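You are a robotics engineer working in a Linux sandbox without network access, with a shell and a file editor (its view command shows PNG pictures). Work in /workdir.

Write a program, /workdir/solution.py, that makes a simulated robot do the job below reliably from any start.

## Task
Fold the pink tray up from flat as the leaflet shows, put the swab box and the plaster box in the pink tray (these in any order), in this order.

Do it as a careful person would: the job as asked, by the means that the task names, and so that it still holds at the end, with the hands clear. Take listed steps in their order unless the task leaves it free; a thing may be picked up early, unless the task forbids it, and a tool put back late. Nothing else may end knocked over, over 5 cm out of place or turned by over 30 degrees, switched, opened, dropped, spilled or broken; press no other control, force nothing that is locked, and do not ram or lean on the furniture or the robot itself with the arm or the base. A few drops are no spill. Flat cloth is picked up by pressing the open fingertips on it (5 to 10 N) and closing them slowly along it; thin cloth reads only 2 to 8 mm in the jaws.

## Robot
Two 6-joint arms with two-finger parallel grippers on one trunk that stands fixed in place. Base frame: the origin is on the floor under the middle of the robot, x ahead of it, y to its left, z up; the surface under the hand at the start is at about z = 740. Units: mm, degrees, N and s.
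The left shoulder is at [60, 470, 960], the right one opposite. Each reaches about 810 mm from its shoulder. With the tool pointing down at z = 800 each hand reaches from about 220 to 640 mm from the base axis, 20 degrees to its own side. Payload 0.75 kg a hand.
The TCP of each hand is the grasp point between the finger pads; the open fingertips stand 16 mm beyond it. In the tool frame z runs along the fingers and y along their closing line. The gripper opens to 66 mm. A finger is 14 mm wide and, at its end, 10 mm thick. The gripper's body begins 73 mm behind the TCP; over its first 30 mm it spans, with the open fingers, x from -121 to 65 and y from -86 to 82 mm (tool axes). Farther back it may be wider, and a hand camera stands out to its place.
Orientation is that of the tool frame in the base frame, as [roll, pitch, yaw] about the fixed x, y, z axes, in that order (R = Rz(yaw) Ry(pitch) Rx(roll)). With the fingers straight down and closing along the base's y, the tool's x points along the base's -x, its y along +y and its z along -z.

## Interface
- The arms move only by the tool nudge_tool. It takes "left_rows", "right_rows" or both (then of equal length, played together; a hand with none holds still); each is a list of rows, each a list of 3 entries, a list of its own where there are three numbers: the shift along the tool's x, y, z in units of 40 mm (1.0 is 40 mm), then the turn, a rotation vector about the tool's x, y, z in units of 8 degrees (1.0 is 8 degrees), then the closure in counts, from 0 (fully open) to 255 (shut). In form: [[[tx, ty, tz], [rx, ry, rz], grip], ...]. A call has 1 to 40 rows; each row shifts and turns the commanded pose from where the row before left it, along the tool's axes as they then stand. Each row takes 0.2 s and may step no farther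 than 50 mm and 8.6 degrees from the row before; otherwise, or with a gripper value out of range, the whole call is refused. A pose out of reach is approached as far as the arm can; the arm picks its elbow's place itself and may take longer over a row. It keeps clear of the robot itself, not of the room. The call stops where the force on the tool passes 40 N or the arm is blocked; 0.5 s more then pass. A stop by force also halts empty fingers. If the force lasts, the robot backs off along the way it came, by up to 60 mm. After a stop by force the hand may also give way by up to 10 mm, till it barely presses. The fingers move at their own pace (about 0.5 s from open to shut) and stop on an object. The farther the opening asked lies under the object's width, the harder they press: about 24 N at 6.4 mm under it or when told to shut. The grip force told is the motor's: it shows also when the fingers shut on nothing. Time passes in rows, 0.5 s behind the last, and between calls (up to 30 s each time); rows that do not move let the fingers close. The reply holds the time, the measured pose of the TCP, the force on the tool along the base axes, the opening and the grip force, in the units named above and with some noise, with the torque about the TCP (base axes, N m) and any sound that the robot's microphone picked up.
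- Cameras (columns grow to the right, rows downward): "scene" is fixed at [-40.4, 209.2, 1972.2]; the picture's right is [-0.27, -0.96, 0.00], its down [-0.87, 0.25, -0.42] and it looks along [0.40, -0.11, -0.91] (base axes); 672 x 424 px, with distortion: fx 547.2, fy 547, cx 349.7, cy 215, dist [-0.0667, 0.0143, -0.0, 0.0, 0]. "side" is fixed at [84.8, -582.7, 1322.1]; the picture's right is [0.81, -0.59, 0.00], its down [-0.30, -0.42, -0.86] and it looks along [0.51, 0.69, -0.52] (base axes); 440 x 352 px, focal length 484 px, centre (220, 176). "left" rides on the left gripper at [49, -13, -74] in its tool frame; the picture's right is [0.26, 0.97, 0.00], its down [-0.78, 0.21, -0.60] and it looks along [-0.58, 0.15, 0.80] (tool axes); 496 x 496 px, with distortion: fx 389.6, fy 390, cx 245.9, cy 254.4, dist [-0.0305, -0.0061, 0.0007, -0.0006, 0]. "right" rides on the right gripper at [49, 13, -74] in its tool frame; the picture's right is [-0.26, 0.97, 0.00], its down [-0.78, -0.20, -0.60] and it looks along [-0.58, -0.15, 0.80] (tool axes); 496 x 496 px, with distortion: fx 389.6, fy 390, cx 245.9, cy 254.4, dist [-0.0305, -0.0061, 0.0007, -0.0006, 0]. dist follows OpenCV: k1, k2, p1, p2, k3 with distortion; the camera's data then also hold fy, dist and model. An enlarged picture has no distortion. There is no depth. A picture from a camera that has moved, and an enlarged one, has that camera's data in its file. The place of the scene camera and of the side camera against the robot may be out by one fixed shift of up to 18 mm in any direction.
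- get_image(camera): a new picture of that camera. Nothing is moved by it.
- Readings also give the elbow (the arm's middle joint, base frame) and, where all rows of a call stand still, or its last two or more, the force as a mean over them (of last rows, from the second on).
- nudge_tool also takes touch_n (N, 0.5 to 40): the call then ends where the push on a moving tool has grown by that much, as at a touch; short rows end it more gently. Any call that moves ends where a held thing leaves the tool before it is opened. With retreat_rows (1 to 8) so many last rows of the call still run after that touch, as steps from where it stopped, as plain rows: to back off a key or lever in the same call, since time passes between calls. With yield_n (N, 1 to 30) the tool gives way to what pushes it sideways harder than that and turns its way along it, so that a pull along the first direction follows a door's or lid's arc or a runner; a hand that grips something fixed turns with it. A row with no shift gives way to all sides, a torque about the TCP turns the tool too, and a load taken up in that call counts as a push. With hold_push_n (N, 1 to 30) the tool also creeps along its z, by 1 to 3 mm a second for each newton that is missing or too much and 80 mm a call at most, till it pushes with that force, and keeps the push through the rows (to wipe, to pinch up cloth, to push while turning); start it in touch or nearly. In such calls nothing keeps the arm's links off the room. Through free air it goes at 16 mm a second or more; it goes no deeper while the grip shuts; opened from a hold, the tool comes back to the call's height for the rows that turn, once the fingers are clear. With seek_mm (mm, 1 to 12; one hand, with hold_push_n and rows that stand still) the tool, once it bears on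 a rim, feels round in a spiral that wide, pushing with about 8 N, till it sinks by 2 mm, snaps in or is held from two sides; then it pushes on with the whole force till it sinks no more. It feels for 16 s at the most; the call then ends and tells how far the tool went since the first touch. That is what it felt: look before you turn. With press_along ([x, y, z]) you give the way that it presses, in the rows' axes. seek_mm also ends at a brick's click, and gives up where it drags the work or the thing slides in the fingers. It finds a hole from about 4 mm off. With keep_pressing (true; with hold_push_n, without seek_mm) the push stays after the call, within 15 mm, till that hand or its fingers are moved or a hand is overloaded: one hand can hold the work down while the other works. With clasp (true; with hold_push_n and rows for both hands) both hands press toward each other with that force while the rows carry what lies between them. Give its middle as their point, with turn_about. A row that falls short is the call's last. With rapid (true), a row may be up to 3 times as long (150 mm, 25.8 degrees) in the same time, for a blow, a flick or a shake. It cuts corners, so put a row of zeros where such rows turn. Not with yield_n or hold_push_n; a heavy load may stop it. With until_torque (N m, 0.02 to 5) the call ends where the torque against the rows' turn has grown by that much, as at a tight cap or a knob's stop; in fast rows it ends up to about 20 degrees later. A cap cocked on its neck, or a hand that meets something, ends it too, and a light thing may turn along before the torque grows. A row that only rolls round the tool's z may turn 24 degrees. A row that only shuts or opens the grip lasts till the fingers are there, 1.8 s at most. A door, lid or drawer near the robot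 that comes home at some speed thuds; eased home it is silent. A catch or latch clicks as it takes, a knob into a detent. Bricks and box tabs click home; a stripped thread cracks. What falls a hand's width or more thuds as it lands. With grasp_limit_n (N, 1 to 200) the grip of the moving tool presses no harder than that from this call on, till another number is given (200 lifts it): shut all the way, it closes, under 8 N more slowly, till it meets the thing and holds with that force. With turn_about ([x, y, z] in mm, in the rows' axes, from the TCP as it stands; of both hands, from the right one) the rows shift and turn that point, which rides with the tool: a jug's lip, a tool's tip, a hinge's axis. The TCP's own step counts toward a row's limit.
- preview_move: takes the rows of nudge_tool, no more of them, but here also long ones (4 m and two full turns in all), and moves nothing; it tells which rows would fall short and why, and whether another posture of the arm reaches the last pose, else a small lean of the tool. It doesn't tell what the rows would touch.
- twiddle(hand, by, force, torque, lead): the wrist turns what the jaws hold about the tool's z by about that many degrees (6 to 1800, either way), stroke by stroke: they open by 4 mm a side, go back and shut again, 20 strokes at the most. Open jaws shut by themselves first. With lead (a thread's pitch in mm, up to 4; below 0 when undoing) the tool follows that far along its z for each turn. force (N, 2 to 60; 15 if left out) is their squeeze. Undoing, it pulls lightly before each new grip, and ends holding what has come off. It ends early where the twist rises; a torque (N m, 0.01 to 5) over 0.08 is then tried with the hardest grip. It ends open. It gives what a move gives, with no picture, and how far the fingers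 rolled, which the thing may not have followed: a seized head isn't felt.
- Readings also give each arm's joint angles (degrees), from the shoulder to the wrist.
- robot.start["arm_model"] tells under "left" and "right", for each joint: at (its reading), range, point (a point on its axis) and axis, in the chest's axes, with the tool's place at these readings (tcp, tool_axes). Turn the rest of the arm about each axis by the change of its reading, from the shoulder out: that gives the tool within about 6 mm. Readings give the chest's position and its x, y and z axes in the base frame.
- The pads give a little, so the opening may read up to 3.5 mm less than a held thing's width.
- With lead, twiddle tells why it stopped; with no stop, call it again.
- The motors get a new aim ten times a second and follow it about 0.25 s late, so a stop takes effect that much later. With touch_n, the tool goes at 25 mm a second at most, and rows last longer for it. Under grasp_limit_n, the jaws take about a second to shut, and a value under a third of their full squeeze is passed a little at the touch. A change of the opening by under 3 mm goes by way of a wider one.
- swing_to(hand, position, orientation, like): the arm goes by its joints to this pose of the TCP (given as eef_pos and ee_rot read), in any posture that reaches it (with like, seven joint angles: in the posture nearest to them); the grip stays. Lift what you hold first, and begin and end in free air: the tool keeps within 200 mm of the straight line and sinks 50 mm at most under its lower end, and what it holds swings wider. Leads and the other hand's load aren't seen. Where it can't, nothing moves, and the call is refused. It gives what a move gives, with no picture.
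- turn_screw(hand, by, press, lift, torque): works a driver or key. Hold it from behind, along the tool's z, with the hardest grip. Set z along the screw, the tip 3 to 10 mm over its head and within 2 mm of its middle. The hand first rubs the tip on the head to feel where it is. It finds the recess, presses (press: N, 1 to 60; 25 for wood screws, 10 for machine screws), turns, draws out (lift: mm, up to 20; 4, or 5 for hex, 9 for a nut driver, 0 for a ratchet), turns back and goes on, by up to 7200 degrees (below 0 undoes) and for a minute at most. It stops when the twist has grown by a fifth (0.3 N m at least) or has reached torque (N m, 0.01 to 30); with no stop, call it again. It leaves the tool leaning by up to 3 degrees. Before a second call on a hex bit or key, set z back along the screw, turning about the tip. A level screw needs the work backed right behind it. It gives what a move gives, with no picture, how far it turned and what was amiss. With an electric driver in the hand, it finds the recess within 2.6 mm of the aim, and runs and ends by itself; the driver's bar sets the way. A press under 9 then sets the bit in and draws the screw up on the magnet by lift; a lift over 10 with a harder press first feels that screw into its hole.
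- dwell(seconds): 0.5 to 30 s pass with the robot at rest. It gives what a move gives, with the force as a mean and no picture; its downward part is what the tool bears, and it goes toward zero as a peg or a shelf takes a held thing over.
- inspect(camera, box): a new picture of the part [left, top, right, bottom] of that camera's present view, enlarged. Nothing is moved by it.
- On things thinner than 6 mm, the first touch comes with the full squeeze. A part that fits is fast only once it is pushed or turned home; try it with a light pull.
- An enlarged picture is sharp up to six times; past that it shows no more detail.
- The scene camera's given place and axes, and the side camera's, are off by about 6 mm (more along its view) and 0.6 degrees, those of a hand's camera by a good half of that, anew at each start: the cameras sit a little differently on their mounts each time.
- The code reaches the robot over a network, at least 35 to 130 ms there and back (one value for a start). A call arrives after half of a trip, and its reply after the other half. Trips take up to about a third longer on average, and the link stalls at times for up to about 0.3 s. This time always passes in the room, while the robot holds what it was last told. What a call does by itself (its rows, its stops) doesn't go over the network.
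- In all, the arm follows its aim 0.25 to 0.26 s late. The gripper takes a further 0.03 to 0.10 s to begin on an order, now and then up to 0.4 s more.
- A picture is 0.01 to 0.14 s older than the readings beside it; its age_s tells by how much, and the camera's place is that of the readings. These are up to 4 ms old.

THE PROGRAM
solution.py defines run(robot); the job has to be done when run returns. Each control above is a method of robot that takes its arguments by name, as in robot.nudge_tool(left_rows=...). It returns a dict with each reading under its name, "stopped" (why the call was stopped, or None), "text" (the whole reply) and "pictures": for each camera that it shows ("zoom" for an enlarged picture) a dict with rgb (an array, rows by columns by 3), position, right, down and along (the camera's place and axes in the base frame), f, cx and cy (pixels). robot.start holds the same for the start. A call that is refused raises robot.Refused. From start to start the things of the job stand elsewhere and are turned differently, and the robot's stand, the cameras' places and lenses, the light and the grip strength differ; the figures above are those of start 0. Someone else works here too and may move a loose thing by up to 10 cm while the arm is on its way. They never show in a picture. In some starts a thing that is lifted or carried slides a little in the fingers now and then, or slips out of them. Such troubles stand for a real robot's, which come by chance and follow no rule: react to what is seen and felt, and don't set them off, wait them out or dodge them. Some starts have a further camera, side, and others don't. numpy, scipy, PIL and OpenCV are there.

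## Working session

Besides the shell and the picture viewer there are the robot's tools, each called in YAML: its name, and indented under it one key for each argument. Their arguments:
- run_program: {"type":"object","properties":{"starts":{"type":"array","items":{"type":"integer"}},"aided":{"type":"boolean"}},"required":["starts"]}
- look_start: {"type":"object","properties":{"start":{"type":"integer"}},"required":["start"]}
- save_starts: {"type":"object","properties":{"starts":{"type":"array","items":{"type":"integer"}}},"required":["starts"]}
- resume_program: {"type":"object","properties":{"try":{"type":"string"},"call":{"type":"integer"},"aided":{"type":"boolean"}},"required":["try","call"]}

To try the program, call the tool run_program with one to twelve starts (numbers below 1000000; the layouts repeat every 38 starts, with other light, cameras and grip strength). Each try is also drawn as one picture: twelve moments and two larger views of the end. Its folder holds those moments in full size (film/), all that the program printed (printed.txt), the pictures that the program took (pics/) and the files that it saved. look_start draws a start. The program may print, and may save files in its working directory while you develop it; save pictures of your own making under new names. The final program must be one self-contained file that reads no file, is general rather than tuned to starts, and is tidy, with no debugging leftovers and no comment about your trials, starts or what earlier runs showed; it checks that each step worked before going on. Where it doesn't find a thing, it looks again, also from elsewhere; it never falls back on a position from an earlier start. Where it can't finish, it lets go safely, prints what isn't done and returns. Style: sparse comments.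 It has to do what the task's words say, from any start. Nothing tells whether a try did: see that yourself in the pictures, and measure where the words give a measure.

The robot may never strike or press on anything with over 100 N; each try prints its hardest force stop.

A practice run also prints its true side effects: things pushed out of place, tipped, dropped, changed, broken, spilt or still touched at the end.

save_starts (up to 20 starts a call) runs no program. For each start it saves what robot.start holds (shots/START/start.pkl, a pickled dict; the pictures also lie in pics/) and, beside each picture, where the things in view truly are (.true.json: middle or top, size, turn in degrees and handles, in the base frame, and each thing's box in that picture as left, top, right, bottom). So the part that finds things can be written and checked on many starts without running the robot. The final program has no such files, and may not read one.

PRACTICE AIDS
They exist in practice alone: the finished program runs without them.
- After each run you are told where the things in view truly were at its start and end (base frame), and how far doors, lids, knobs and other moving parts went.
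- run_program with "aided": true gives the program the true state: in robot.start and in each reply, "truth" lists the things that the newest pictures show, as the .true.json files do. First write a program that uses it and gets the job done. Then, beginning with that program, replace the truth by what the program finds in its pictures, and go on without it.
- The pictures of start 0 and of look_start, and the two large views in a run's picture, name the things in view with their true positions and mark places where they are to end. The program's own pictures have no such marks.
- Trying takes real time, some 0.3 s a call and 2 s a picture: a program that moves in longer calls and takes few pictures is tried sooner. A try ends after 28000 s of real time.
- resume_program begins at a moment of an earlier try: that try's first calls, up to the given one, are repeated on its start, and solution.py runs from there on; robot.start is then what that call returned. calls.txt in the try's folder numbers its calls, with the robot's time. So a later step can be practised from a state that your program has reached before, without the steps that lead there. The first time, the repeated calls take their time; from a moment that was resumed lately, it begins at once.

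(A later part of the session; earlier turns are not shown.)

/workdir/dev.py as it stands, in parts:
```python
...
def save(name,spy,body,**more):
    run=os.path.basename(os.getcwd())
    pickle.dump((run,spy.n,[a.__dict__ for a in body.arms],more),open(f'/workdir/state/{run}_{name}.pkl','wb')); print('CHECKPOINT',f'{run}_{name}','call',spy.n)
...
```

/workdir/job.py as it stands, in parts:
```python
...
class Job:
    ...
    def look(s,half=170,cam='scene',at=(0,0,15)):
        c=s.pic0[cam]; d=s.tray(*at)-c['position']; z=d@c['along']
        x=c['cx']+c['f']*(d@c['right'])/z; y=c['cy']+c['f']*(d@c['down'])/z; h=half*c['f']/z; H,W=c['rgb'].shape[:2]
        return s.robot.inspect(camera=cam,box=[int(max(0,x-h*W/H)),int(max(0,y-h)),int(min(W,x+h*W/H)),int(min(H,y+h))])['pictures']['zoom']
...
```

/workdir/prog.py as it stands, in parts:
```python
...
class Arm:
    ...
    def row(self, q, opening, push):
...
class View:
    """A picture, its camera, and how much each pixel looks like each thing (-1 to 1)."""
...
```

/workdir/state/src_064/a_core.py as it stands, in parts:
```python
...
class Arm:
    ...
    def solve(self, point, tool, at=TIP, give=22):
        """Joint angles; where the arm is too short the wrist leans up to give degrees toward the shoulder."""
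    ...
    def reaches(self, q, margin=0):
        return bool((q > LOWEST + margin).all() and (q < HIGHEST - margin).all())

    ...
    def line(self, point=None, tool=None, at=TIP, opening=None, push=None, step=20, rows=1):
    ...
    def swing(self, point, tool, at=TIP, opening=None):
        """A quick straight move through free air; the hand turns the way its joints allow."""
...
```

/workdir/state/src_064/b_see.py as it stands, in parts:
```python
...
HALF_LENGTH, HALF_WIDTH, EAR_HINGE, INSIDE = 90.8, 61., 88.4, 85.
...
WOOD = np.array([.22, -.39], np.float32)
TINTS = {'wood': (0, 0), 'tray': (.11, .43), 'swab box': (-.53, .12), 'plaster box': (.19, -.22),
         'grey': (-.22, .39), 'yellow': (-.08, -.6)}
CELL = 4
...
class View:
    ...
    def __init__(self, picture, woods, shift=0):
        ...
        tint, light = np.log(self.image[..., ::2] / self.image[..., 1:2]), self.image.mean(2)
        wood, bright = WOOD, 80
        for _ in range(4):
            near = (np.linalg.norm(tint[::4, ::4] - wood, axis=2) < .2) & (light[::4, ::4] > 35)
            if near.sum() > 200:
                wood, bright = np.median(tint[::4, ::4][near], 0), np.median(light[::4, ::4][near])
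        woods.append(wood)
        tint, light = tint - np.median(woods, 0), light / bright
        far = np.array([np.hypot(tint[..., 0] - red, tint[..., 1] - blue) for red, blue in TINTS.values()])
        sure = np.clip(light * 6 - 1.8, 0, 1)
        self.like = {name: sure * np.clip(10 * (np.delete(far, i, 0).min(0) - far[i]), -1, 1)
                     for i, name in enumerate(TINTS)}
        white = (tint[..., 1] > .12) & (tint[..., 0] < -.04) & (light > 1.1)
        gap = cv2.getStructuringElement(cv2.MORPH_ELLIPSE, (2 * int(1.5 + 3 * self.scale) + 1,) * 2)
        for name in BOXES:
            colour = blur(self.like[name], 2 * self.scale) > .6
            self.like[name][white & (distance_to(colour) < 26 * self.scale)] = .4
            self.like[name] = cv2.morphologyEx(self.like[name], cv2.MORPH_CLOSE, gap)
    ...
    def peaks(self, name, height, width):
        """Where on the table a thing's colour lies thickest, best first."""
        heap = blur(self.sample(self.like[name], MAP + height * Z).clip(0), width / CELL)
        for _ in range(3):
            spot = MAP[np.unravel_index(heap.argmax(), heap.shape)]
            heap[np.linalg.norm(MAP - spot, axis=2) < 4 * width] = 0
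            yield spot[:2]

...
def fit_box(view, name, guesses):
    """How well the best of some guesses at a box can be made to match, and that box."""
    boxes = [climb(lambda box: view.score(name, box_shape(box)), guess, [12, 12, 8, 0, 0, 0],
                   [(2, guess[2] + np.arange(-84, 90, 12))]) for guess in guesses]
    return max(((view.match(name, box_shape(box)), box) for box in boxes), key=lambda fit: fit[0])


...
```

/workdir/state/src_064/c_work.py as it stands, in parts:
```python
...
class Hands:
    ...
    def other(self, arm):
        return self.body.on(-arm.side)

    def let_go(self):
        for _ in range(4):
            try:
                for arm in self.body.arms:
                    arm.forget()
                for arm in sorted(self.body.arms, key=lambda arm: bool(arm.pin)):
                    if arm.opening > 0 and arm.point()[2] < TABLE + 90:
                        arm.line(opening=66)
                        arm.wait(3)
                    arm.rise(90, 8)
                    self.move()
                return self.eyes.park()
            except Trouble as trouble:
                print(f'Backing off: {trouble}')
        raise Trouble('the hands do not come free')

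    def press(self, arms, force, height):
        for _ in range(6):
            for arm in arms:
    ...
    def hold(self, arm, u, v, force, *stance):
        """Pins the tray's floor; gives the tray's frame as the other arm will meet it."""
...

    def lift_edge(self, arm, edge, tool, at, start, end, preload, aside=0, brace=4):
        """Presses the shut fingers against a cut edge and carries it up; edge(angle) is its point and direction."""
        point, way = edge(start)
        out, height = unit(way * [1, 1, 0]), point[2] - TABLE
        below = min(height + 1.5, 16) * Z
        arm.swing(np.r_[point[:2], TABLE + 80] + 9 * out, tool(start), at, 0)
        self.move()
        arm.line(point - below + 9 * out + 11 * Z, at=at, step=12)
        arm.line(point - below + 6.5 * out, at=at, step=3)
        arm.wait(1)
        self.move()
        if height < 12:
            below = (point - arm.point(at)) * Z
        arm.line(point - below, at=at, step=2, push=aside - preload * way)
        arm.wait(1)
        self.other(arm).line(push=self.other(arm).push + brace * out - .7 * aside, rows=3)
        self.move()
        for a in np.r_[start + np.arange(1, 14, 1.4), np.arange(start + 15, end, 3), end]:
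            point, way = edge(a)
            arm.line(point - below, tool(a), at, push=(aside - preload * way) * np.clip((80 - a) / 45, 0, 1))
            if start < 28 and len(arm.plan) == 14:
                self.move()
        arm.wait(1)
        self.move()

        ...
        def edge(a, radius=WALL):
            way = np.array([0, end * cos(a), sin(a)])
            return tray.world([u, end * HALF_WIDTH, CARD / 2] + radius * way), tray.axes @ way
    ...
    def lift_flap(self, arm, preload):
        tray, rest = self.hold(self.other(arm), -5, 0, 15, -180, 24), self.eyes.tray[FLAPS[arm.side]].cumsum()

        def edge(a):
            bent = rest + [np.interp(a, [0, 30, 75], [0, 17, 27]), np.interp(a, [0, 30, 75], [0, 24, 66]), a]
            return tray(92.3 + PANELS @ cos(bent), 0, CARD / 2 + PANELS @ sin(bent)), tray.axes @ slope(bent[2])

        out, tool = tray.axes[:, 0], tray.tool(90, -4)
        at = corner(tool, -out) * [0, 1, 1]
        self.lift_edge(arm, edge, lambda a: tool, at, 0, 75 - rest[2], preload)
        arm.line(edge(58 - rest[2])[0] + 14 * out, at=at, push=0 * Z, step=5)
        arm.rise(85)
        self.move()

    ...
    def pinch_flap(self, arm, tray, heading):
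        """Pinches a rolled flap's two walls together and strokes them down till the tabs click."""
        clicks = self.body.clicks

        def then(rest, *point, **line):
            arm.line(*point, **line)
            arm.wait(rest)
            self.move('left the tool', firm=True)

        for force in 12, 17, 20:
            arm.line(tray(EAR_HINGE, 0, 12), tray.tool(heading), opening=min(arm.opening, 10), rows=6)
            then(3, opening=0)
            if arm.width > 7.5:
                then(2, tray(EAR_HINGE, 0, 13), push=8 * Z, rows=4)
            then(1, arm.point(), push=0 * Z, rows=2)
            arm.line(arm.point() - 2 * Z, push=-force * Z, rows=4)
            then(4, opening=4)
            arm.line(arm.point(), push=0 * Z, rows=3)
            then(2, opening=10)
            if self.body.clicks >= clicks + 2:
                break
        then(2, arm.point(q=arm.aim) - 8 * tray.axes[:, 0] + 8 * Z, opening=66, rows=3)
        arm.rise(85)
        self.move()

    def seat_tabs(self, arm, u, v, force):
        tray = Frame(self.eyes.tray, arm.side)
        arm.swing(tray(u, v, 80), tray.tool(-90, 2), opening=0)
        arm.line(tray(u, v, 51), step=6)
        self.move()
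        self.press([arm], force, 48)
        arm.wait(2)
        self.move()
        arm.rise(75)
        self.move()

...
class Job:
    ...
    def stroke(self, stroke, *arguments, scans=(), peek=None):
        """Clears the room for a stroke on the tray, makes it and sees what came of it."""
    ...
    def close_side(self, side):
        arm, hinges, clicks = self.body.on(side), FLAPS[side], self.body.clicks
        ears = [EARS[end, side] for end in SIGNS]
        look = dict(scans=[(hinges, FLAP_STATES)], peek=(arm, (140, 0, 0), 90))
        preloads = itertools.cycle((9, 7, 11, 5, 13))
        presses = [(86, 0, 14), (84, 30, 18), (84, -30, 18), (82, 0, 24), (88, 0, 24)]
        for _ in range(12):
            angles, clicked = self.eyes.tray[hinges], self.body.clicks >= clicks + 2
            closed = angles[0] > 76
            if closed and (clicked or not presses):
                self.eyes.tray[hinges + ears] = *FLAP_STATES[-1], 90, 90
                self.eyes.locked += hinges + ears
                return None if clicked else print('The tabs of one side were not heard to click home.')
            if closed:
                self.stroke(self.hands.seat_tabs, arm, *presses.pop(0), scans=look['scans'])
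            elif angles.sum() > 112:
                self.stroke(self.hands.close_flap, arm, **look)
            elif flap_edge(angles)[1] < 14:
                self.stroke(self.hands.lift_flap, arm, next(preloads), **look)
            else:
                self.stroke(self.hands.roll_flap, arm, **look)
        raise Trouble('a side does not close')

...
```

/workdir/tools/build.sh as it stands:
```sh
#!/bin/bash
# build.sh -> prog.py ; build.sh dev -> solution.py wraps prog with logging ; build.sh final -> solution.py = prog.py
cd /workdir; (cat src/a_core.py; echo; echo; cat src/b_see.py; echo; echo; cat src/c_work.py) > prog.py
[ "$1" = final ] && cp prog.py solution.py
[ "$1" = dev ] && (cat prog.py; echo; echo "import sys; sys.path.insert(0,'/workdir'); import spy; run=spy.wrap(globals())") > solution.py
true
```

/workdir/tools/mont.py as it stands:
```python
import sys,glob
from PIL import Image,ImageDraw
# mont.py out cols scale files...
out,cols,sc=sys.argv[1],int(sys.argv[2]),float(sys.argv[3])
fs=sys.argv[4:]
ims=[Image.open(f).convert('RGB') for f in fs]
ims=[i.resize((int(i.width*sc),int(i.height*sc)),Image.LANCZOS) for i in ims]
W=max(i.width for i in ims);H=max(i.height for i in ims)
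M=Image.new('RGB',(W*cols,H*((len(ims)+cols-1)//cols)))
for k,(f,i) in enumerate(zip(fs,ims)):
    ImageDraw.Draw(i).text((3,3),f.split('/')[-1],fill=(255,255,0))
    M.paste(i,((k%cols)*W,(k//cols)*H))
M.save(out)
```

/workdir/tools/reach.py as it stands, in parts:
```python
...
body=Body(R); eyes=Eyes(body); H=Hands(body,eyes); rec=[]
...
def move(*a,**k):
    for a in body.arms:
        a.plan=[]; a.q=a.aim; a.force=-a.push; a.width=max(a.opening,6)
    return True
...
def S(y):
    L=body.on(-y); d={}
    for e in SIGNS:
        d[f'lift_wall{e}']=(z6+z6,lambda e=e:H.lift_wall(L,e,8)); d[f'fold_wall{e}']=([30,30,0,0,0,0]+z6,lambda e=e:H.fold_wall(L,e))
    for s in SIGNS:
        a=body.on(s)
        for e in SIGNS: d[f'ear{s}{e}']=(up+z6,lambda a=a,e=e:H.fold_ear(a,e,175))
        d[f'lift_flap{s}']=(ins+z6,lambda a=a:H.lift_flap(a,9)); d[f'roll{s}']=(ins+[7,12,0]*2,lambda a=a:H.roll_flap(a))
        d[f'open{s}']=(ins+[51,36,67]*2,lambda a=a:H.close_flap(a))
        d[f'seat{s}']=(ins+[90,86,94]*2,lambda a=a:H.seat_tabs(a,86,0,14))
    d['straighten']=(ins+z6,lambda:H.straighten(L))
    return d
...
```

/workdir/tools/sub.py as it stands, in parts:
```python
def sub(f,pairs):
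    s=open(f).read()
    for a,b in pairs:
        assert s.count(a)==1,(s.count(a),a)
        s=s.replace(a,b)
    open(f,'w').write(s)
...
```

```bash
cd /workdir; cat tools/sub.py; cat > /tmp/e1.py <<'EOF'
import sys; sys.path.insert(0,'tools')
from sub import *
sub('src/c_work.py',[
("def lift_edge(self, arm, edge, tool, at, start, end, preload, aside=0, brace=4):","def lift_edge(self, arm, edge, tool, at, start, end, preload, aside=0, brace=4, eased=False):"),
("""        self.move()
        for a in np.r_[start + np.arange(1, 14, 1.4), np.arange(start + 15, end, 3), end]:
            point, way = edge(a)
            arm.line(point - below, tool(a), at, push=(aside - preload * way) * np.clip((80 - a) / 45, 0, 1))
            if start < 28 and len(arm.plan) == 14:
                self.move()
""","""        self.move()
        if eased:
            below = below - out * np.clip((arm.point(at) - point) @ out, -2, 6)
        for a in np.r_[start + np.arange(1, 14, 1.4), np.arange(start + 15, end, 3), end]:
            point, way = edge(a)
            force = preload * (1 - eased * min(a, 12) / 36)
            arm.line(point - below, tool(a), at, push=(aside - force * way) * np.clip((80 - a) / 45, 0, 1))
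"""),
("""        self.lift_edge(arm, edge, lambda a: tool, at, 0, 75 - rest[2], preload)
""","""        # Too hard a push would crease the wrong hinge first.
        self.lift_edge(arm, edge, lambda a: tool, at, 0, 75 - rest[2], preload, eased=True)
"""),
("""        clicks = self.body.clicks

        def then(rest, *point, **line):""","""        clicks, spot = self.body.clicks, tray(EAR_HINGE, 0, 12)
        for lean in range(0, 25, 2):
            tool = tray.tool(heading, 0, -lean)
            if arm.reaches(arm.solve(spot, tool, give=0), 2.5):
                break

        def then(rest, *point, **line):"""),
("arm.line(tray(EAR_HINGE, 0, 12), tray.tool(heading), opening=min(arm.opening, 10), rows=6)","arm.line(spot, tool, opening=min(arm.opening, 10), rows=6)"),
("then(2, tray(EAR_HINGE, 0, 13), push=8 * Z, rows=4)","then(2, spot + Z, push=8 * Z, rows=4)"),
("""    def seat_tabs(self""","""    def pinch_again(self, arm):
        tray = self.hold(self.other(arm), 44, 0, 15, -180, 24)
        arm.swing(tray(EAR_HINGE - 10, 0, 85), tray.tool(90, 0, -8), opening=46)
        arm.line(tray(EAR_HINGE - 10, 0, 14), step=7)
        arm.line(tray(EAR_HINGE, 0, 12), opening=14, rows=6)
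        self.move()
        self.pinch_flap(arm, tray, 90)

    def seat_tabs(self"""),
("""        presses = [(86, 0, 14), (84, 30, 18), (84, -30, 18), (82, 0, 24), (88, 0, 24)]
        for _ in range(12):""","""        pinch, seat = self.hands.pinch_again, self.hands.seat_tabs
        mends = [(pinch,), (seat, 86, 0, 14), (pinch,), (seat, 84, 30, 18), (seat, 84, -30, 18), (pinch,)]
        for _ in range(14):"""),
("if closed and (clicked or not presses):","if closed and (clicked or not mends):"),
("""                self.stroke(self.hands.seat_tabs, arm, *presses.pop(0), scans=look['scans'])
""","""                mend, *place = mends.pop(0)
                self.stroke(mend, arm, *place, scans=look['scans'])
"""),
])
EOF
python /tmp/e1.py; tools/build.sh; sed -i "s/        d\[f'seat{s}'\]/        d[f'again{s}']=(ins+[90,86,94]*2,lambda a=a:H.pinch_again(a))\n        d[f'seat{s}']/" tools/reach.py; time python tools/reach.py roll open again seat lift_flap; cat /tmp/t.py
```

```text
def sub(f,pairs):
    s=open(f).read()
    for a,b in pairs:
        assert s.count(a)==1,(s.count(a),a)
        s=s.replace(a,b)
    open(f,'w').write(s)
def between(f,a,b,new):
    s=open(f).read(); i=s.index(a); j=s.index(b,i); open(f,'w').write(s[:i]+new+s[j:])
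lift_flap-1 -100:15 -70:19 -10:16 10:13 70:2 100:2
roll-1 -100:2 -70:5 -10:16 10:19 70:10 100:4
open-1 -100:2 -70:5 -10:16 10:19 70:12 100:6
again-1 -100:2 -70:5 -10:17 10:19 70:10 100:4
seat-1 -100:2 -70:10 -10:22 10:24 70:31 100:34
lift_flap1 -100:2 -70:2 -10:13 10:16 70:19 100:15
roll1 -100:4 -70:10 -10:19 10:16 70:5 100:2
open1 -100:6 -70:12 -10:19 10:16 70:5 100:2
again1 -100:4 -70:10 -10:19 10:17 70:5 100:2
seat1 -100:34 -70:31 -10:24 10:22 70:10 100:2
import sys,json,glob; sys.path[:0]=['/workdir']
from prog import *
from PIL import Image
def load(p):
    c=json.load(open(p+'.json')); c['rgb']=np.array(Image.open(p+'.png').convert('RGB')); return c
P='runs/064_start144/pics/'
woods=[]; outs=[]
for f in sorted(glob.glob(P+'*.png')):
    n=f.split('/')[-1][:-4]
    if int(n[:3])>145: break
    if n.endswith(('scene','zoom')) and not n.startswith('000'):
        v=View(load(P+n),woods)
        if n in('143_scene','145_zoom'):
            outs.append(np.uint8(127+127*v.like['plaster box']))
            t=np.log(v.image[...,::2]/v.image[...,1:2])
            if n=='145_zoom': print('box',np.median(t[160:250,335:355].reshape(-1,2),0),'wood',np.median(t[290:340,330:450].reshape(-1,2),0), np.median(t[50:100,330:450].reshape(-1,2),0))
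            else: print('box',np.median(t[232:248,471:474].reshape(-1,2),0))
Image.fromarray(np.hstack([o[:420] for o in outs])).save('/tmp/m.png')
real	0m56.107s
user	0m55.759s
sys	0m0.228s
```

```bash
cd /workdir; python /tmp/t.py; for d in runs/06[0-4]_start*; do echo $d $(grep boxes $d/log.txt | grep -oP 'm\d\.\d\d' | paste - - | awk '{a=a" "$1"/"$2} END{print a}' | sed 's/m0//g') MOVED=$(grep -c MOVED $d/log.txt); done | sed 's/runs\///' | tail -45; python tools/mont.py /tmp/m2.png 2 1 runs/064_start144/pics/143_scene.png runs/064_start144/pics/145_zoom.png
```

```text
box [ 0.39125508 -0.5803836 ]
box [ 0.39892352 -0.5958803 ] wood [ 0.23606914 -0.3882864 ] [ 0.2382361 -0.4090286]
060_start1 .98/.99 .97/.99 .97/.99 .97/.99 .97/.99 .97/.99 .97/.97 .97/.97 .96/.97 MOVED=0
060_start10 .96/.98 .96/.98 .96/.98 .98/.99 .97/.98 .97/.99 .97/.98 .97/.99 .97/.99 .98/.99 .98/.99 .97/.99 .97/.99 .97/.99 MOVED=0
060_start2 .97/.94 .97/.94 .96/.95 .95/.95 .95/.95 .95/.95 .94/.96 .94/.96 .94/.96 .94/.96 .94/.95 .94/.96 .94/.96 .94/.96 .94/.95 MOVED=0
060_start28 .98/.97 .98/.98 .98/.98 .98/.99 .98/.98 .98/.99 .98/.99 .98/.99 .98/.98 .98/.99 .98/.99 .98/.97 .98/.98 MOVED=0
060_start29 .96/.98 .96/.96 .96/.97 .96/.99 .96/.99 .96/.99 .95/.99 .96/.99 .96/.99 .96/.99 .96/.99 .96/.99 .96/.99 .96/.99 .96/.99 .96/.99 MOVED=0
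060_start6 .94/.99 .90/.99 .90/.99 .90/.99 .90/.99 .93/.99 .93/.99 .93/.99 .93/m1.00 .93/.99 .93/.99 .93/.99 .92/.99 MOVED=0
060_start7 .92/.89 .94/.99 .94/.99 .94/.99 .95/.99 .94/.99 .93/.99 .94/.99 .95/.99 .94/.99 .96/.99 .94/.99 .95/.98 .97/.98 MOVED=0
060_start9 .95/.99 .96/.99 .96/.99 .96/.99 .96/.99 MOVED=0
061_start3 .98/.99 .98/.99 .98/.99 MOVED=0
061_start9 .96/.99 .96/.99 .97/.99 .96/.99 .96/.99 MOVED=0
062_start10 .96/.98 .96/.98 .96/.97 .96/.96 .96/.96 .99/m1.00 MOVED=0
062_start12 .98/.98 .98/.98 .98/.98 .98/.98 .94/.99 .97/.98 MOVED=0
062_start15 .95/.99 .96/.99 .96/.99 .96/.99 .95/m1.00 .97/m1.00 .97/.99 MOVED=0
062_start2 .97/.94 .97/.94 .97/.94 .97/.94 .98/.95 .98/.95 .98/.96 .98/.99 .98/.99 .86/.99 MOVED=0
062_start28 .98/.97 .98/.98 .98/.97 .98/.98 .98/.98 .98/.87 .97/.87 .74/.79 MOVED=0
062_start29 .96/.98 .96/.97 .96/.98 .96/.99 .96/.98 .96/.99 .96/.96 .96/.96 m1.00/.98 MOVED=0
062_start7 .92/.89 .94/.97 .94/.97 .94/.99 .56/.96 .56/.97 .56/.97 .56/.97 .56/.97 .54/.98 .68/.98 MOVED=0
062_start8 .96/.98 .97/.99 .97/.98 .97/.98 .97/.99 .96/.99 .97/.97 .98/.97 MOVED=0
063_start115 .97/m1.00 .97/m1.00 .97/m1.00 .96/m1.00 MOVED=0
063_start128 .95/.97 .99/.97 .99/m1.00 .99/m1.00 .99/m1.00 .99/m1.00 .99/.96 .99/.98 MOVED=0
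063_start157 .97/.98 .97/.98 .98/.98 .98/.98 .97/.98 MOVED=0
063_start16 .96/.99 .96/.99 .96/.99 .96/.93 .96/.92 .36/.37 MOVED=0
063_start17 .96/.98 .97/.98 .97/.98 .97/.97 .97/.98 .97/.97 .97/.99 .95/.99 MOVED=0
063_start18 .97/.99 .97/.95 .97/.95 .98/.95 .98/.96 .98/.95 .99/.95 m1.00/.99 MOVED=0
063_start19 .97/m1.00 .98/m1.00 .98/.99 .98/.99 .98/m1.00 .93/.99 .98/.99 MOVED=0
063_start196 .97/.98 .97/.98 .97/.96 .97/.97 .97/.97 .97/.97 .27/.98 .47/.96 .47/.96 .32/.97 .32/.97 .36/.99 .45/.99 MOVED=0
063_start20 .98/.99 .97/.99 .96/.99 .97/.99 .96/.99 .99/.99 .98/.99 .98/.99 .99/.99 .98/.99 .97/.99 .95/.99 .99/m1.00 MOVED=0
063_start203 .92/.96 .96/.96 .96/.98 .96/.98 .96/.99 .95/.98 .53/.98 .68/.99 MOVED=0
063_start21 .98/m1.00 .96/m1.00 .96/m1.00 .96/m1.00 MOVED=0
063_start239 .96/.98 .97/.98 .97/.98 .97/.98 .97/.98 .90/.98 .89/.98 .89/.98 .90/.99 MOVED=0
064_start144 .97/.97 .96/.66 .96/.63 .97/.66 .97/.65 .97/.66 .97/.64 .96/.66 .97/.67 .96/.65 .97/.66 .97/.67 .97/.63 .96/.65 .96/.66 .96/.72 .96/.67 .96/.72 .96/.72 .96/.73 .96/.72 .96/.70 .96/.71 .97/.71 .97/.71 .96/.68 MOVED=20
064_start145 .95/.95 .95/.95 .95/.95 .95/.96 .95/.95 .96/.94 .95/.95 MOVED=0
064_start184 .96/m1.00 .97/m1.00 .95/.99 .95/m1.00 .96/m1.00 .95/m1.00 .94/m1.00 .95/m1.00 .95/m1.00 .98/m1.00 MOVED=0
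064_start21 .98/m1.00 .99/m1.00 .99/m1.00 .99/m1.00 .99/.99 .99/.99 MOVED=0
064_start223 .95/.95 .95/.98 .95/.99 .95/.98 m1.00/.99 .49/.98 .48/.36 MOVED=0
064_start224 .98/.99 .99/.99 .98/.98 .99/.99 .99/.99 .99/.99 .99/.99 .98/.99 .91/.99 .96/.98 .95/.99 .98/.99 MOVED=0
064_start23 .99/.98 m1.00/.98 .99/m1.00 m1.00/m1.00 m1.00/m1.00 .98/m1.00 .98/m1.00 .98/.93 MOVED=0
064_start24 .94/.97 .94/.97 .95/.97 .95/.97 .94/.99 m1.00/.99 MOVED=0
064_start25 .97/m1.00 .97/m1.00 .97/.99 .97/.99 .98/.98 .97/.98 .97/.98 .97/.99 MOVED=0
064_start26 .94/.99 .94/.99 .96/.99 .95/.99 .95/.99 .95/.99 .94/.99 .96/.94 MOVED=0
064_start27 .97/m1.00 .97/m1.00 .97/.99 .96/.99 .96/.99 .97/m1.00 MOVED=0
064_start35 .95/.99 .95/.97 .95/.97 .95/.97 .96/.98 .99/.99 MOVED=0
```

View /tmp/m2.png

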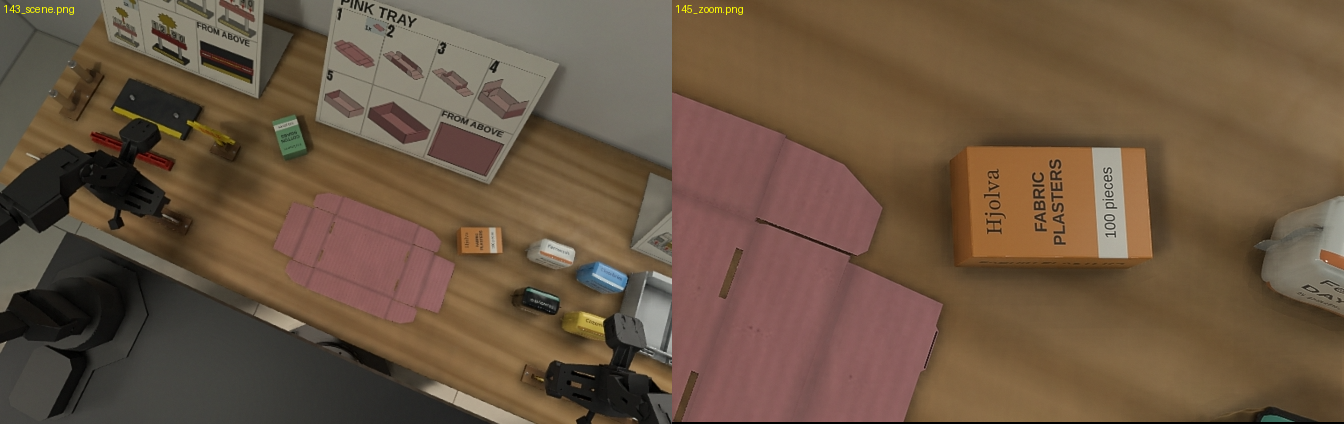

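```bash
cd /workdir; ls shots/3 shots/3/pics; python -c "
import json;print(json.load(open('shots/3/pics/000_scene.true.json')))" | cut -c1-900; cat > /tmp/t2.py <<'EOF'
import sys,json,glob; sys.path[:0]=['/workdir']
from prog import *
from PIL import Image
def load(p):
    c=json.load(open(p+'.json')); c['rgb']=np.array(Image.open(p+'.png').convert('RGB')); return c
v=View(load('runs/064_start144/pics/145_zoom'),w:=[]); t=np.log(v.image[...,::2]/v.image[...,1:2])-w[0]
for x in (300,345,375,405,460): print(x,np.median(t[152:165,x-5:x+5].reshape(-1,2),0),np.median(t[245:255,x-5:x+5].reshape(-1,2),0), v.image[155,x])
print(w, np.percentile(t[280:400,300:560].reshape(-1,2),[1,10,50,90,99],axis=0))
print(np.percentile(t[20:130,300:560].reshape(-1,2),[1,10,50,90,99],axis=0))
EOF
python /tmp/t2.py
```

```text
shots/3:
pics
start.pkl

shots/3/pics:
000_left.json
000_left.png
000_left.true.json
000_right.json
000_right.png
000_right.true.json
000_scene.json
000_scene.png
000_scene.true.json
000_side.json
000_side.png
000_side.true.json
{'time_s': 0.0, 'things': [{'name': 'pink tray', 'centre': [364.0, -29.0, 741.0], 'size': [181.0, 122.0, 2.0], 'yaw': -122.0, 'tilt': 0, 'foot_top_z': [740.0, 742.0], 'box': [337, 200, 437, 302]}, {'name': 'swab box', 'centre': [549.0, 246.0, 758.0], 'size': [54.0, 86.0, 36.0], 'yaw': 117.0, 'tilt': 0, 'foot_top_z': [740.0, 776.0], 'box': [261, 121, 289, 167]}, {'name': 'pink tray inside', 'top': [368.0, -31.0, 742.0], 'size': [142.0, 96.0], 'yaw': -122.0}, {'name': 'plaster box', 'centre': [580.0, 50.0, 758.0], 'size': [54.0, 86.0, 36.0], 'yaw': 173.0, 'tilt': 0, 'foot_top_z': [740.0, 776.0], 'box': [345, 126, 391, 164]}, {'name': 'pink tray right outer wall', 'centre': [304.0, -126.0, 741.0], 'moves': 'turns', 'axis': [-0.85, 0.53, 0.0], 'pivot':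 [316.0, -106.0, 741.0], 'now': 0.0, 'shut_open': [90.0, 0.0], 'box': [406, 259, 461, 317]}, {'name': 'pink tray right wall top', 'centre': [2
300 [ 0.17379127 -0.22362107] [ 0.22613212 -0.29904482] [154.53348  102.511215  54.8071  ]
345 [ 0.16396868 -0.18865278] [ 0.15944499 -0.19969517] [156.06357 104.72353  57.93269]
375 [ 0.15079546 -0.15960726] [ 0.14707102 -0.14975634] [158.57632  106.828545  61.10976 ]
405 [ 0.14193338 -0.13848072] [ 0.11744198 -0.07894208] [159.72395  109.205925  63.3543  ]
460 [ 0.11435267 -0.06583238] [ 0.09416434 -0.0180632 ] [165.38356  116.00676   72.028625]
[array([ 0.23995069, -0.4065022 ], dtype=float32)] [[-0.03231954 -0.04776216]
 [-0.01793042 -0.02924828]
 [-0.00161202  0.00327706]
 [ 0.01766709  0.02892834]
 [ 0.0288504   0.04026117]]
[[-0.03918688 -0.04245557]
 [-0.03004685 -0.02137291]
 [-0.00933287  0.01651442]
 [ 0.0090577   0.04184517]
 [ 0.02709899  0.056054  ]]
```

```bash
cd /workdir; cp prog.py /tmp/prog_old.py; cat > /tmp/e2.py <<'EOF'
import sys; sys.path.insert(0,'tools')
from sub import *
sub('src/b_see.py',[
("""TINTS = {'wood': (0, 0), 'tray': (.11, .43), 'swab box': (-.53, .12), 'plaster box': (.19, -.22),
         'grey': (-.22, .39), 'yellow': (-.08, -.6)}""","""TINTS = {'wood': [(0, 0)], 'tray': [(.11, .43)], 'swab box': [(-.53, .12)], 'plaster box': [(.19, -.22), (.135, -.08)],
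         'grey': [(-.22, .39)], 'yellow': [(-.08, -.6)]}"""),
("""        far = np.array([np.hypot(tint[..., 0] - red, tint[..., 1] - blue) for red, blue in TINTS.values()])
""","""        far = np.array([np.min([np.hypot(tint[..., 0] - red, tint[..., 1] - blue) for red, blue in shades], 0)
                        for shades in TINTS.values()])
"""),])
EOF
python /tmp/e2.py; tools/build.sh; cat > /tmp/t3.py <<'EOF'
import sys,json,glob,pickle; sys.path[:0]=['/workdir','/tmp']
import numpy as np, prog, prog_old
from PIL import Image
def load(p):
    c=json.load(open(p+'.json')); c['rgb']=np.array(Image.open(p+'.png').convert('RGB')); return c
R=[]
for d in sorted(glob.glob('runs/06[2-4]_start*')):
    fs=sorted(f[:-4] for f in glob.glob(d+'/pics/*_scene.png'))
    f=fs[min(2,len(fs)-1)]; row=[]
    for P in prog_old,prog:
        v=P.View(load(f),[]); m,b=P.fit_box(v,'plaster box',[np.r_[s,0,P.FLAT] for s in v.peaks('plaster box',30,18)])
        row.append((m,b,(v.like['plaster box']>.3).sum()))
    print(d[5:],*[f'm{m:.2f} n{n}' for m,b,n in row],np.round((row[1][1]-row[0][1])[:3],1))
for f in ('runs/064_start144/pics/143_scene','runs/064_start144/pics/145_zoom'):
    for P in prog_old,prog:
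        v=P.View(load(f),[]); m,b=P.fit_box(v,'plaster box',[np.r_[s,0,P.FLAT] for s in v.peaks('plaster box',30,18)]); print(m,b.round(1))
EOF
python /tmp/t3.py
```

```text
062_start10 m0.95 n4449 m0.99 n11412 [ 1.1 -1.4  1.8]
062_start12 m0.89 n3033 m0.98 n10813 [-0.5  0.1  0.2]
062_start15 m0.95 n2550 m0.99 n8958 [ 0.2 -2.7  1. ]
062_start2 m0.87 n3400 m0.99 n8733 [ 1.  -1.4 -1. ]
062_start28 m0.91 n1661 m0.98 n3113 [ 2.2 -0.6  4.6]
062_start29 m0.94 n2604 m0.94 n3938 [-1.  -0.3  0.8]
062_start7 m0.92 n2698 m0.87 n4356 [-0.5 -0.4  5.8]
062_start8 m0.95 n4637 m0.99 n13453 [ 1.5 -1.  -1.1]
063_start115 m0.98 n5533 m0.82 n19951 [-1.3 -0.8  2.8]
063_start128 m0.99 n4054 m0.81 n7355 [-3.4  1.3  0.7]
063_start157 m0.98 n2057 m0.99 n2923 [ 0.  -0.2  1.6]
063_start16 m0.99 n1986 m0.97 n2556 [ 0.2  1.2 -3.5]
063_start17 m0.95 n2386 m0.99 n4230 [1.4 0.4 1.8]
063_start18 m0.97 n4262 m0.97 n5951 [ 0.   1.  -0.3]
063_start19 m0.99 n2202 m0.93 n4945 [-1.2 -1.   1.4]
063_start196 m0.85 n2184 m0.97 n5557 [-0.6  1.1  3. ]
063_start20 m0.96 n2797 m0.99 n3834 [-2.4 -0.6 -2.6]
063_start203 m0.93 n3105 m0.97 n4722 [-1.  -1.   0.6]
063_start21 m0.97 n1970 m0.99 n3157 [0. 0. 0.]
063_start239 m0.96 n3468 m0.99 n4796 [ 0.6  0.6 -2.7]
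064_start144 m0.84 n2651 m0.94 n3920 [-0.8 -1.  -1.8]
064_start145 m0.91 n5397 m0.97 n14566 [0.6 0.2 2.2]
064_start184 m0.96 n1530 m0.97 n2988 [ 0.8  1.  -5. ]
064_start21 m0.97 n1952 m1.00 n3112 [-0.5 -3.1  0. ]
064_start223 m0.95 n2601 m0.98 n7441 [-2.2  1.  -1.3]
064_start224 m0.96 n2999 m0.96 n5694 [1.  0.  1.6]
064_start23 m0.98 n3151 m1.00 n4502 [ 1.2  0.  -0.8]
064_start24 m0.98 n3090 m0.92 n5243 [-0.6  0.5  2.8]
064_start25 m0.98 n3230 m0.94 n5221 [ 2.4  1.8 -0.3]
064_start26 m0.99 n3519 m0.98 n4897 [-1.   0.  -2.4]
064_start27 m0.98 n3548 m0.99 n5944 [ 0.   0.  -2.6]
064_start35 m0.94 n2910 m0.96 n4168 [-0.3  1.  -0.4]
0.059617658235318886 [ 485.8 -180.9   24.2   54.    86.    36. ]
0.8787905450910095 [ 491.8 -192.2   23.    54.    86.    36. ]
0.7424889831168311 [ 489.5 -186.7   22.6   54.    86.    36. ]
0.9370903583363644 [ 493.2 -196.    22.4   54.    86.    36. ]
```

```bash
cd /workdir; cat > /tmp/t4.py <<'EOF'
import sys,json,glob,pickle; sys.path[:0]=['/workdir','/tmp']
import numpy as np, prog, prog_old
from PIL import Image
def load(p):
    c=json.load(open(p+'.json')); c['rgb']=np.array(Image.open(p+'.png').convert('RGB')); return c
rows=[]
for d in ('063_start115','063_start128','062_start8'):
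    fs=sorted(f[:-4] for f in glob.glob('runs/'+d+'/pics/*_scene.png')); c=load(fs[2])
    v=prog.View(c,w:=[]); L=v.like['plaster box']
    t=np.log(v.image[...,::2]/v.image[...,1:2])-w[0]; o=prog_old.View(c,[]).like['plaster box']
    print(d,np.percentile(t[(L>.3)&(o<0)],[10,50,90],axis=0).round(2).tolist())
    rows.append(np.hstack([np.uint8(v.image.clip(0,255)),np.uint8(127+127*L)[...,None].repeat(3,2)]))
Image.fromarray(np.vstack(rows)).save('/tmp/m.png')
EOF
python /tmp/t4.py
```

```text
063_start115 [[-0.13, -0.1], [0.07, -0.07], [0.1, 0.27]]
063_start128 [[-0.19, -0.14], [0.05, -0.1], [0.08, 0.3]]
062_start8 [[-0.15, -0.11], [0.07, -0.08], [0.1, 0.28]]
```

View /tmp/m.png

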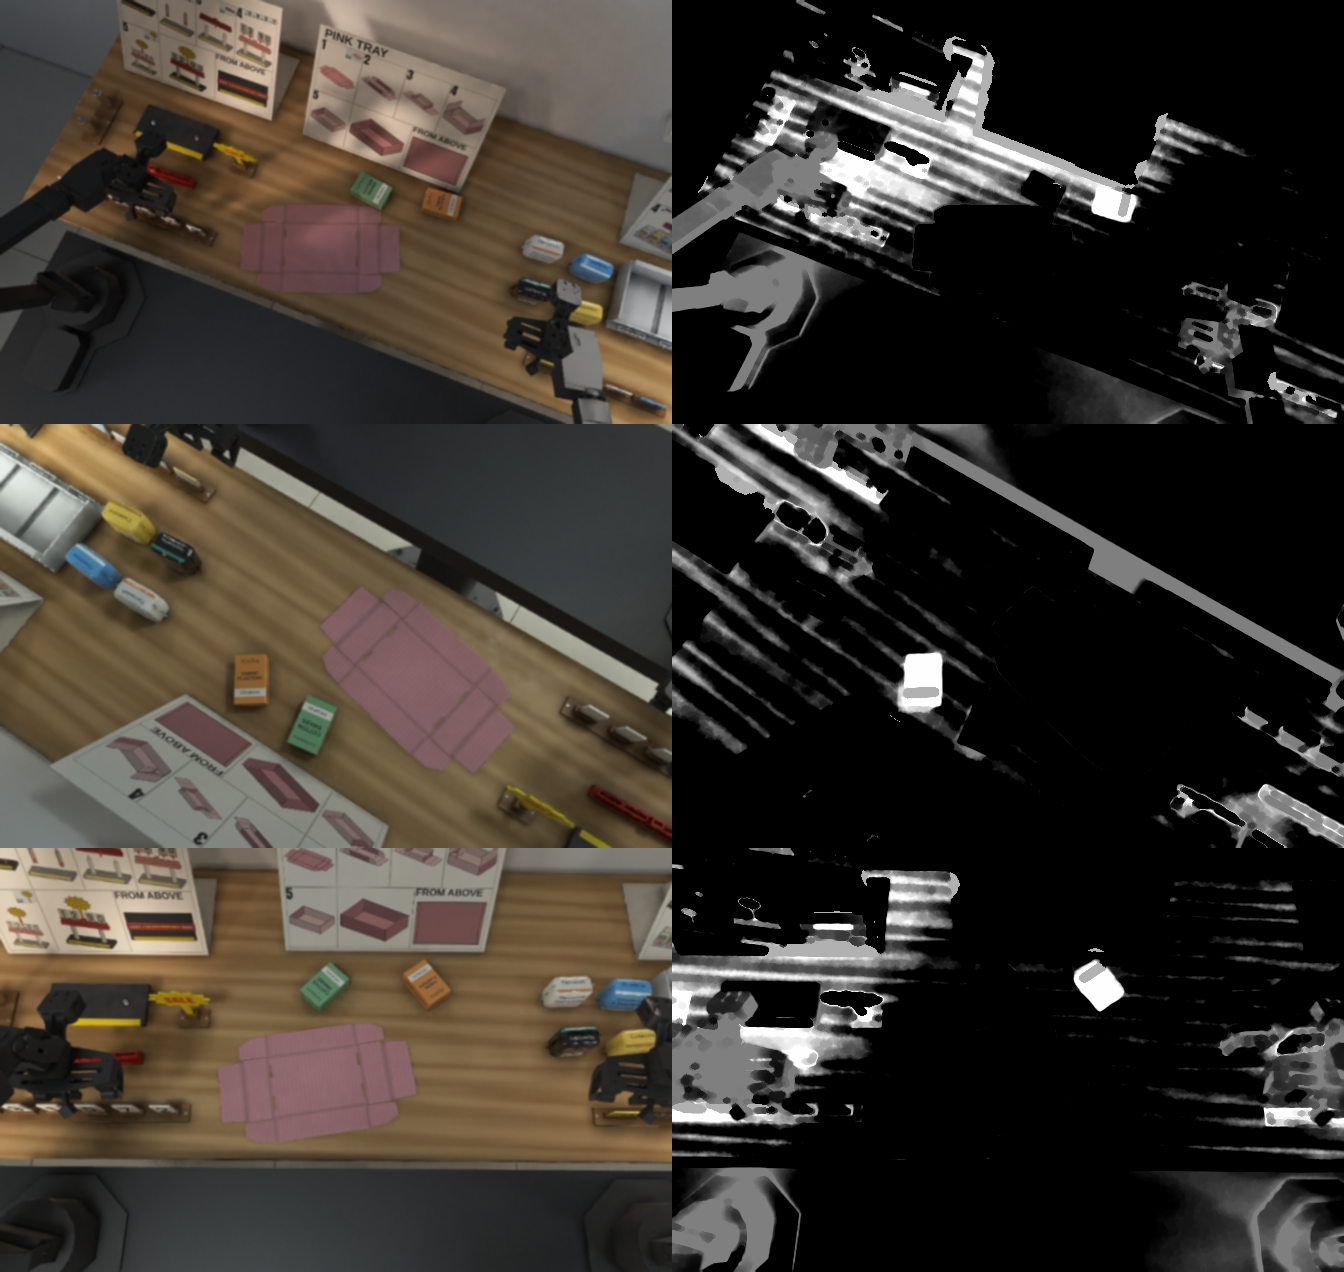

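```bash
cd /workdir; cp state/src_064/b_see.py src/b_see.py; tools/build.sh dev; cat tools/brief.py | head -40; (timeout 280 python tools/sim.py 3 | tail -5)
```

```text
"""brief.py RUN [starts] : one compact paragraph per start"""
import sys,glob,re
run=sys.argv[1]
for d in sorted(glob.glob(f'/workdir/runs/{run}_start*'),key=lambda d:int(d.split('start')[1])):
    n=d.split('start')[1]
    if sys.argv[2:] and n not in sys.argv[2:]: continue
    out=[]
    for l in open(d+'/log.txt'):
        l=l.rstrip()
        m=re.match(r'(\d+)-(\d+) t\d+ (\w+) ?(.*)',l)
        if m:
            a=re.sub(r'\[.*?\]| [LR][FB]E\^0','',m[4]).replace('left','L').replace('right','R').replace(' box','').split()
            keep=m[3] in('roll_flap','lift_flap','lift_wall') or 'FAILED' in a
            out.append(f"{m[3]}({' '.join(x for x in a if keep or '^' not in x)})"+(f'@{m[1]}' if 'FAILED' in a or m[3]=='roll_flap' else ''))
        elif 'TEXT' in l:
            m=re.match(r' *TEXT (\d+) (.*)',l); t=m[2]
            out.append(f"<{m[1]} "+('FORCE '+t.split('(')[1][0] if 'passed its limit' in t else t.replace(' None','').replace('heard: ','')[:40])+'>')
        elif l.startswith('bench'): out.append(l.split('shift')[0])
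        elif 'NOMATCH' in l: out.append('NOMATCH')
        elif not l.startswith(' ') and 'cut short' not in l: out.append('{'+l[:130]+'}')
    s=' '.join(out); s=re.sub(r'(fold_ear\(\w -?1 170\) ){4}','ears ',s)
    print(f'## {n}:',s)
3 | bench [360 69 -90] left shift [0 0 0] | pack: a move was cut short (stopped in row 1 (right hand): the force on the tool passed its limit at 40 N) | END calls 458 t1098 real 125 cpu 128 clicks 4 | slides 1 drags 1 | tray 8 pack
```

```bash
cd /workdir; tools/build.sh final; tail -3 solution.py; diff -rq src state/src_064; ls runs | tail -2
```

```text
            job.hands.let_go()
        except Trouble as trouble:
            print(f'At the end {trouble}.')
Files src/c_work.py and state/src_064/c_work.py differ
064_start27
064_start35
```

run_program:
  starts: [1026,1029]

```text
start 1026: the program ran to its end; ended at 1056 s after 347 calls; force stops 2, the hardest at 40 N; side effects: none; picture: runs/065_start1026/film.png
truly, at the start (base frame, mm): pink tray middle [391.0, 91.0, 741.0], turned -112.0 degrees; swab box middle [544.0, 10.0, 758.0], turned 144.0 degrees; pink tray inside top [394.0, 90.0, 742.0], turned -112.0 degrees; plaster box middle [542.0, -135.0, 758.0], turned -24.0 degrees; pink tray right back ear middle [423.0, -47.0, 741.0], turned to 0.0 degrees (shut 90.0, open 0.0); pink tray right inner wall middle [327.0, -62.0, 741.0], turned to 0.0 degrees (shut 90.0, open 0.0); pink tray right wall top middle [337.0, -38.0, 741.0], turned to 0.0 degrees (shut 90.0, open 0.0); pink tray right outer wall middle [347.0, -14.0, 741.0], turned to 0.0 degrees (shut 90.0, open 0.0); pink tray left front ear middle [358.0, 229.0, 741.0], turned to 0.0 degrees (shut 90.0, open 0.0); pink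 tray left outer wall middle [434.0, 197.0, 741.0], turned to 0.0 degrees (shut 90.0, open 0.0); pink tray left wall top middle [444.0, 221.0, 741.0], turned to 0.0 degrees (shut 90.0, open 0.0); sale burst middle [480.0, 375.0, 812.0], turned -90.0 degrees; pink tray front wall middle [312.0, 124.0, 741.0], turned to 0.0 degrees (shut 90.0, open 0.0); pink tray left inner wall middle [454.0, 245.0, 741.0], turned to 0.0 degrees (shut 90.0, open 0.0); pink tray left back ear middle [511.0, 166.0, 741.0], turned to 0.0 degrees (shut 90.0, open 0.0); black travel pack middle [427.0, -370.0, 776.0], turned 94.0 degrees
truly, at the end (base frame, mm): pink tray middle [401.0, 36.0, 741.0], turned -97.0 degrees; swab box middle [402.0, 70.0, 760.0], turned 85.0 degrees; pink tray inside top [405.0, 36.0, 742.0], turned -97.0 degrees; plaster box middle [394.0, -2.0, 760.0], turned -96.0 degrees; figure two tile middle [287.0, 402.0, 776.0], turned -90.0 degrees; yellow lane ticket middle [287.0, -452.0, 766.0], turned -90.0 degrees; figure seven tile middle [287.0, 469.0, 776.0], turned -90.0 degrees; black lane ticket middle [287.0, -528.0, 766.0], turned -90.0 degrees; black travel pack middle [427.0, -370.0, 776.0], turned 94.0 degrees; sale burst middle [480.0, 375.0, 812.0], turned -90.0 degrees; yellow travel pack middle [422.0, -485.0, 776.0], turned -85.0 degrees; figure rail middle [392.0, 570.0, 759.0], turned -88.0 degrees; white travel pack middle [532.0, -370.0, 776.0], turned -87.0 degrees; blue travel pack middle [527.0, -485.0, 776.0], turned -94.0 degrees; pink tray left front ear middle [377.0, 128.0, 764.0], turned to 89.5 degrees (shut 90.0, open 0.0); pink tray left wall top middle [412.0, 124.0, 788.0], turned to 88.2 degrees (shut 90.0, open 0.0)
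truly, parts that move: pink tray right back ear turns from 90 (shut) to 0 (open) degrees: 0 at the start, -71.8 to 172 on the way, 89.5 at the end; pink tray right inner wall turns from 90 (shut) to 0 (open) degrees: 0 at the start, -0.6 to 109 on the way, 91.8 at the end; pink tray right wall top turns from 90 (shut) to 0 (open) degrees: 0 at the start, 0 to 104 on the way, 88.6 at the end; pink tray right outer wall turns from 90 (shut) to 0 (open) degrees: 0 at the start, 0 to 90.5 on the way, 89.4 at the end; pink tray left front ear turns from 90 (shut) to 0 (open) degrees: 0 at the start, -75.7 to 171.5 on the way, 89.5 at the end; pink tray left outer wall turns from 90 (shut) to 0 (open) degrees: 0 at the start, -0.1 to 90.6 on the way, 89.4 at the end; pink tray left wall top turns from 90 (shut) to 0 (open) degrees: 0 at the start, 0 to 104.6 on the way, 88.2 at the end; pink tray front wall turns from 90 (shut) to 0 (open) degrees: 0 at the start, 0 to 163.5 on the way, 88.2 at the end
The tray is folded and holds both boxes.

start 1029: the program ran to its end; ended at 923 s after 334 calls; force stops 0; side effects: none; picture: runs/065_start1029/film.png
truly, at the start (base frame, mm): pink tray middle [364.0, -29.0, 741.0], turned -122.0 degrees; swab box middle [549.0, 246.0, 758.0], turned 117.0 degrees; pink tray inside top [368.0, -31.0, 742.0], turned -122.0 degrees; plaster box middle [580.0, 50.0, 758.0], turned 173.0 degrees; sale burst middle [480.0, 425.0, 812.0], turned -90.0 degrees; pink tray left front ear middle [355.0, 113.0, 741.0], turned to 0.0 degrees (shut 90.0, open 0.0); pink tray left inner wall middle [452.0, 111.0, 741.0], turned to 0.0 degrees (shut 90.0, open 0.0); pink tray left wall top middle [439.0, 90.0, 741.0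], turned to 0.0 degrees (shut 90.0, open 0.0); pink tray left outer wall middle [425.0, 68.0, 741.0], turned to 0.0 degrees (shut 90.0, open 0.0); figure two tile middle [287.0, 452.0, 776.0], turned -90.0 degrees; pink tray right front ear middle [233.0, -83.0, 741.0], turned to 0.0 degrees (shut 90.0, open 0.0); pink tray right outer wall middle [304.0, -126.0, 741.0], turned to 0.0 degrees (shut 90.0, open 0.0); pink tray right wall top middle [290.0, -148.0, 741.0], turned to 0.0 degrees (shut 90.0, open 0.0); pink tray front wall middle [293.0, 16.0, 741.0], turned to 0.0 degrees (shut 90.0, open 0.0); pink tray right inner wall middle [276.0, -170.0, 741.0], turned to 0.0 degrees (shut 90.0, open 0.0); pink tray right back ear middle [374.0, -171.0, 741.0], turned to 0.0 degrees (shut 90.0, open 0.0)
truly, at the end (base frame, mm): pink tray middle [401.0, 56.0, 741.0], turned -92.0 degrees; swab box middle [404.0, 94.0, 760.0], turned 88.0 degrees; pink tray inside top [405.0, 56.0, 742.0], turned -92.0 degrees; plaster box middle [405.0, 15.0, 760.0], turned -88.0 degrees; yellow lane ticket middle [287.0, -402.0, 766.0], turned -90.0 degrees; figure two tile middle [287.0, 452.0, 776.0], turned -90.0 degrees; black lane ticket middle [287.0, -478.0, 766.0], turned -90.0 degrees; figure seven tile middle [287.0, 519.0, 776.0], turned -90.0 degrees; yellow travel pack middle [422.0, -435.0, 776.0], turned -85.0 degrees; black travel pack middle [427.0, -320.0, 776.0], turned 94.0 degrees; sale burst middle [480.0, 425.0, 812.0], turned -90.0 degrees; figure zero tile middle [287.0, 587.0, 776.0], turned -90.0 degrees; blue travel pack middle [527.0, -435.0, 776.0], turned -94.0 degrees; white travel pack middle [532.0, -320.0, 776.0], turned -87.0 degrees; figure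 rail middle [392.0, 620.0, 759.0], turned -88.0 degrees; pink tray left front ear middle [369.0, 146.0, 764.0], turned to 89.5 degrees (shut 90.0, open 0.0)
truly, parts that move: pink tray left front ear turns from 90 (shut) to 0 (open) degrees: 0 at the start, -75.5 to 167.4 on the way, 89.5 at the end; pink tray left inner wall turns from 90 (shut) to 0 (open) degrees: 0 at the start, -1.1 to 107.4 on the way, 92 at the end; pink tray left wall top turns from 90 (shut) to 0 (open) degrees: 0 at the start, 0 to 104.2 on the way, 87.6 at the end; pink tray left outer wall turns from 90 (shut) to 0 (open) degrees: 0 at the start, 0 to 90.5 on the way, 89.4 at the end; pink tray right front ear turns from 90 (shut) to 0 (open) degrees: 0 at the start, -75.5 to 164.7 on the way, 89.5 at the end; pink tray right outer wall turns from 90 (shut) to 0 (open) degrees: 0 at the start, 0 to 90.5 on the way, 89.4 at the end; pink tray right wall top turns from 90 (shut) to 0 (open) degrees: 0 at the start, 0 to 103.3 on the way, 87.9 at the end; pink tray front wall turns from 90 (shut) to 0 (open) degrees: 0 at the start, 0 to 163.5 on the way, 88.2 at the end
The tray is folded and holds both boxes.
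```

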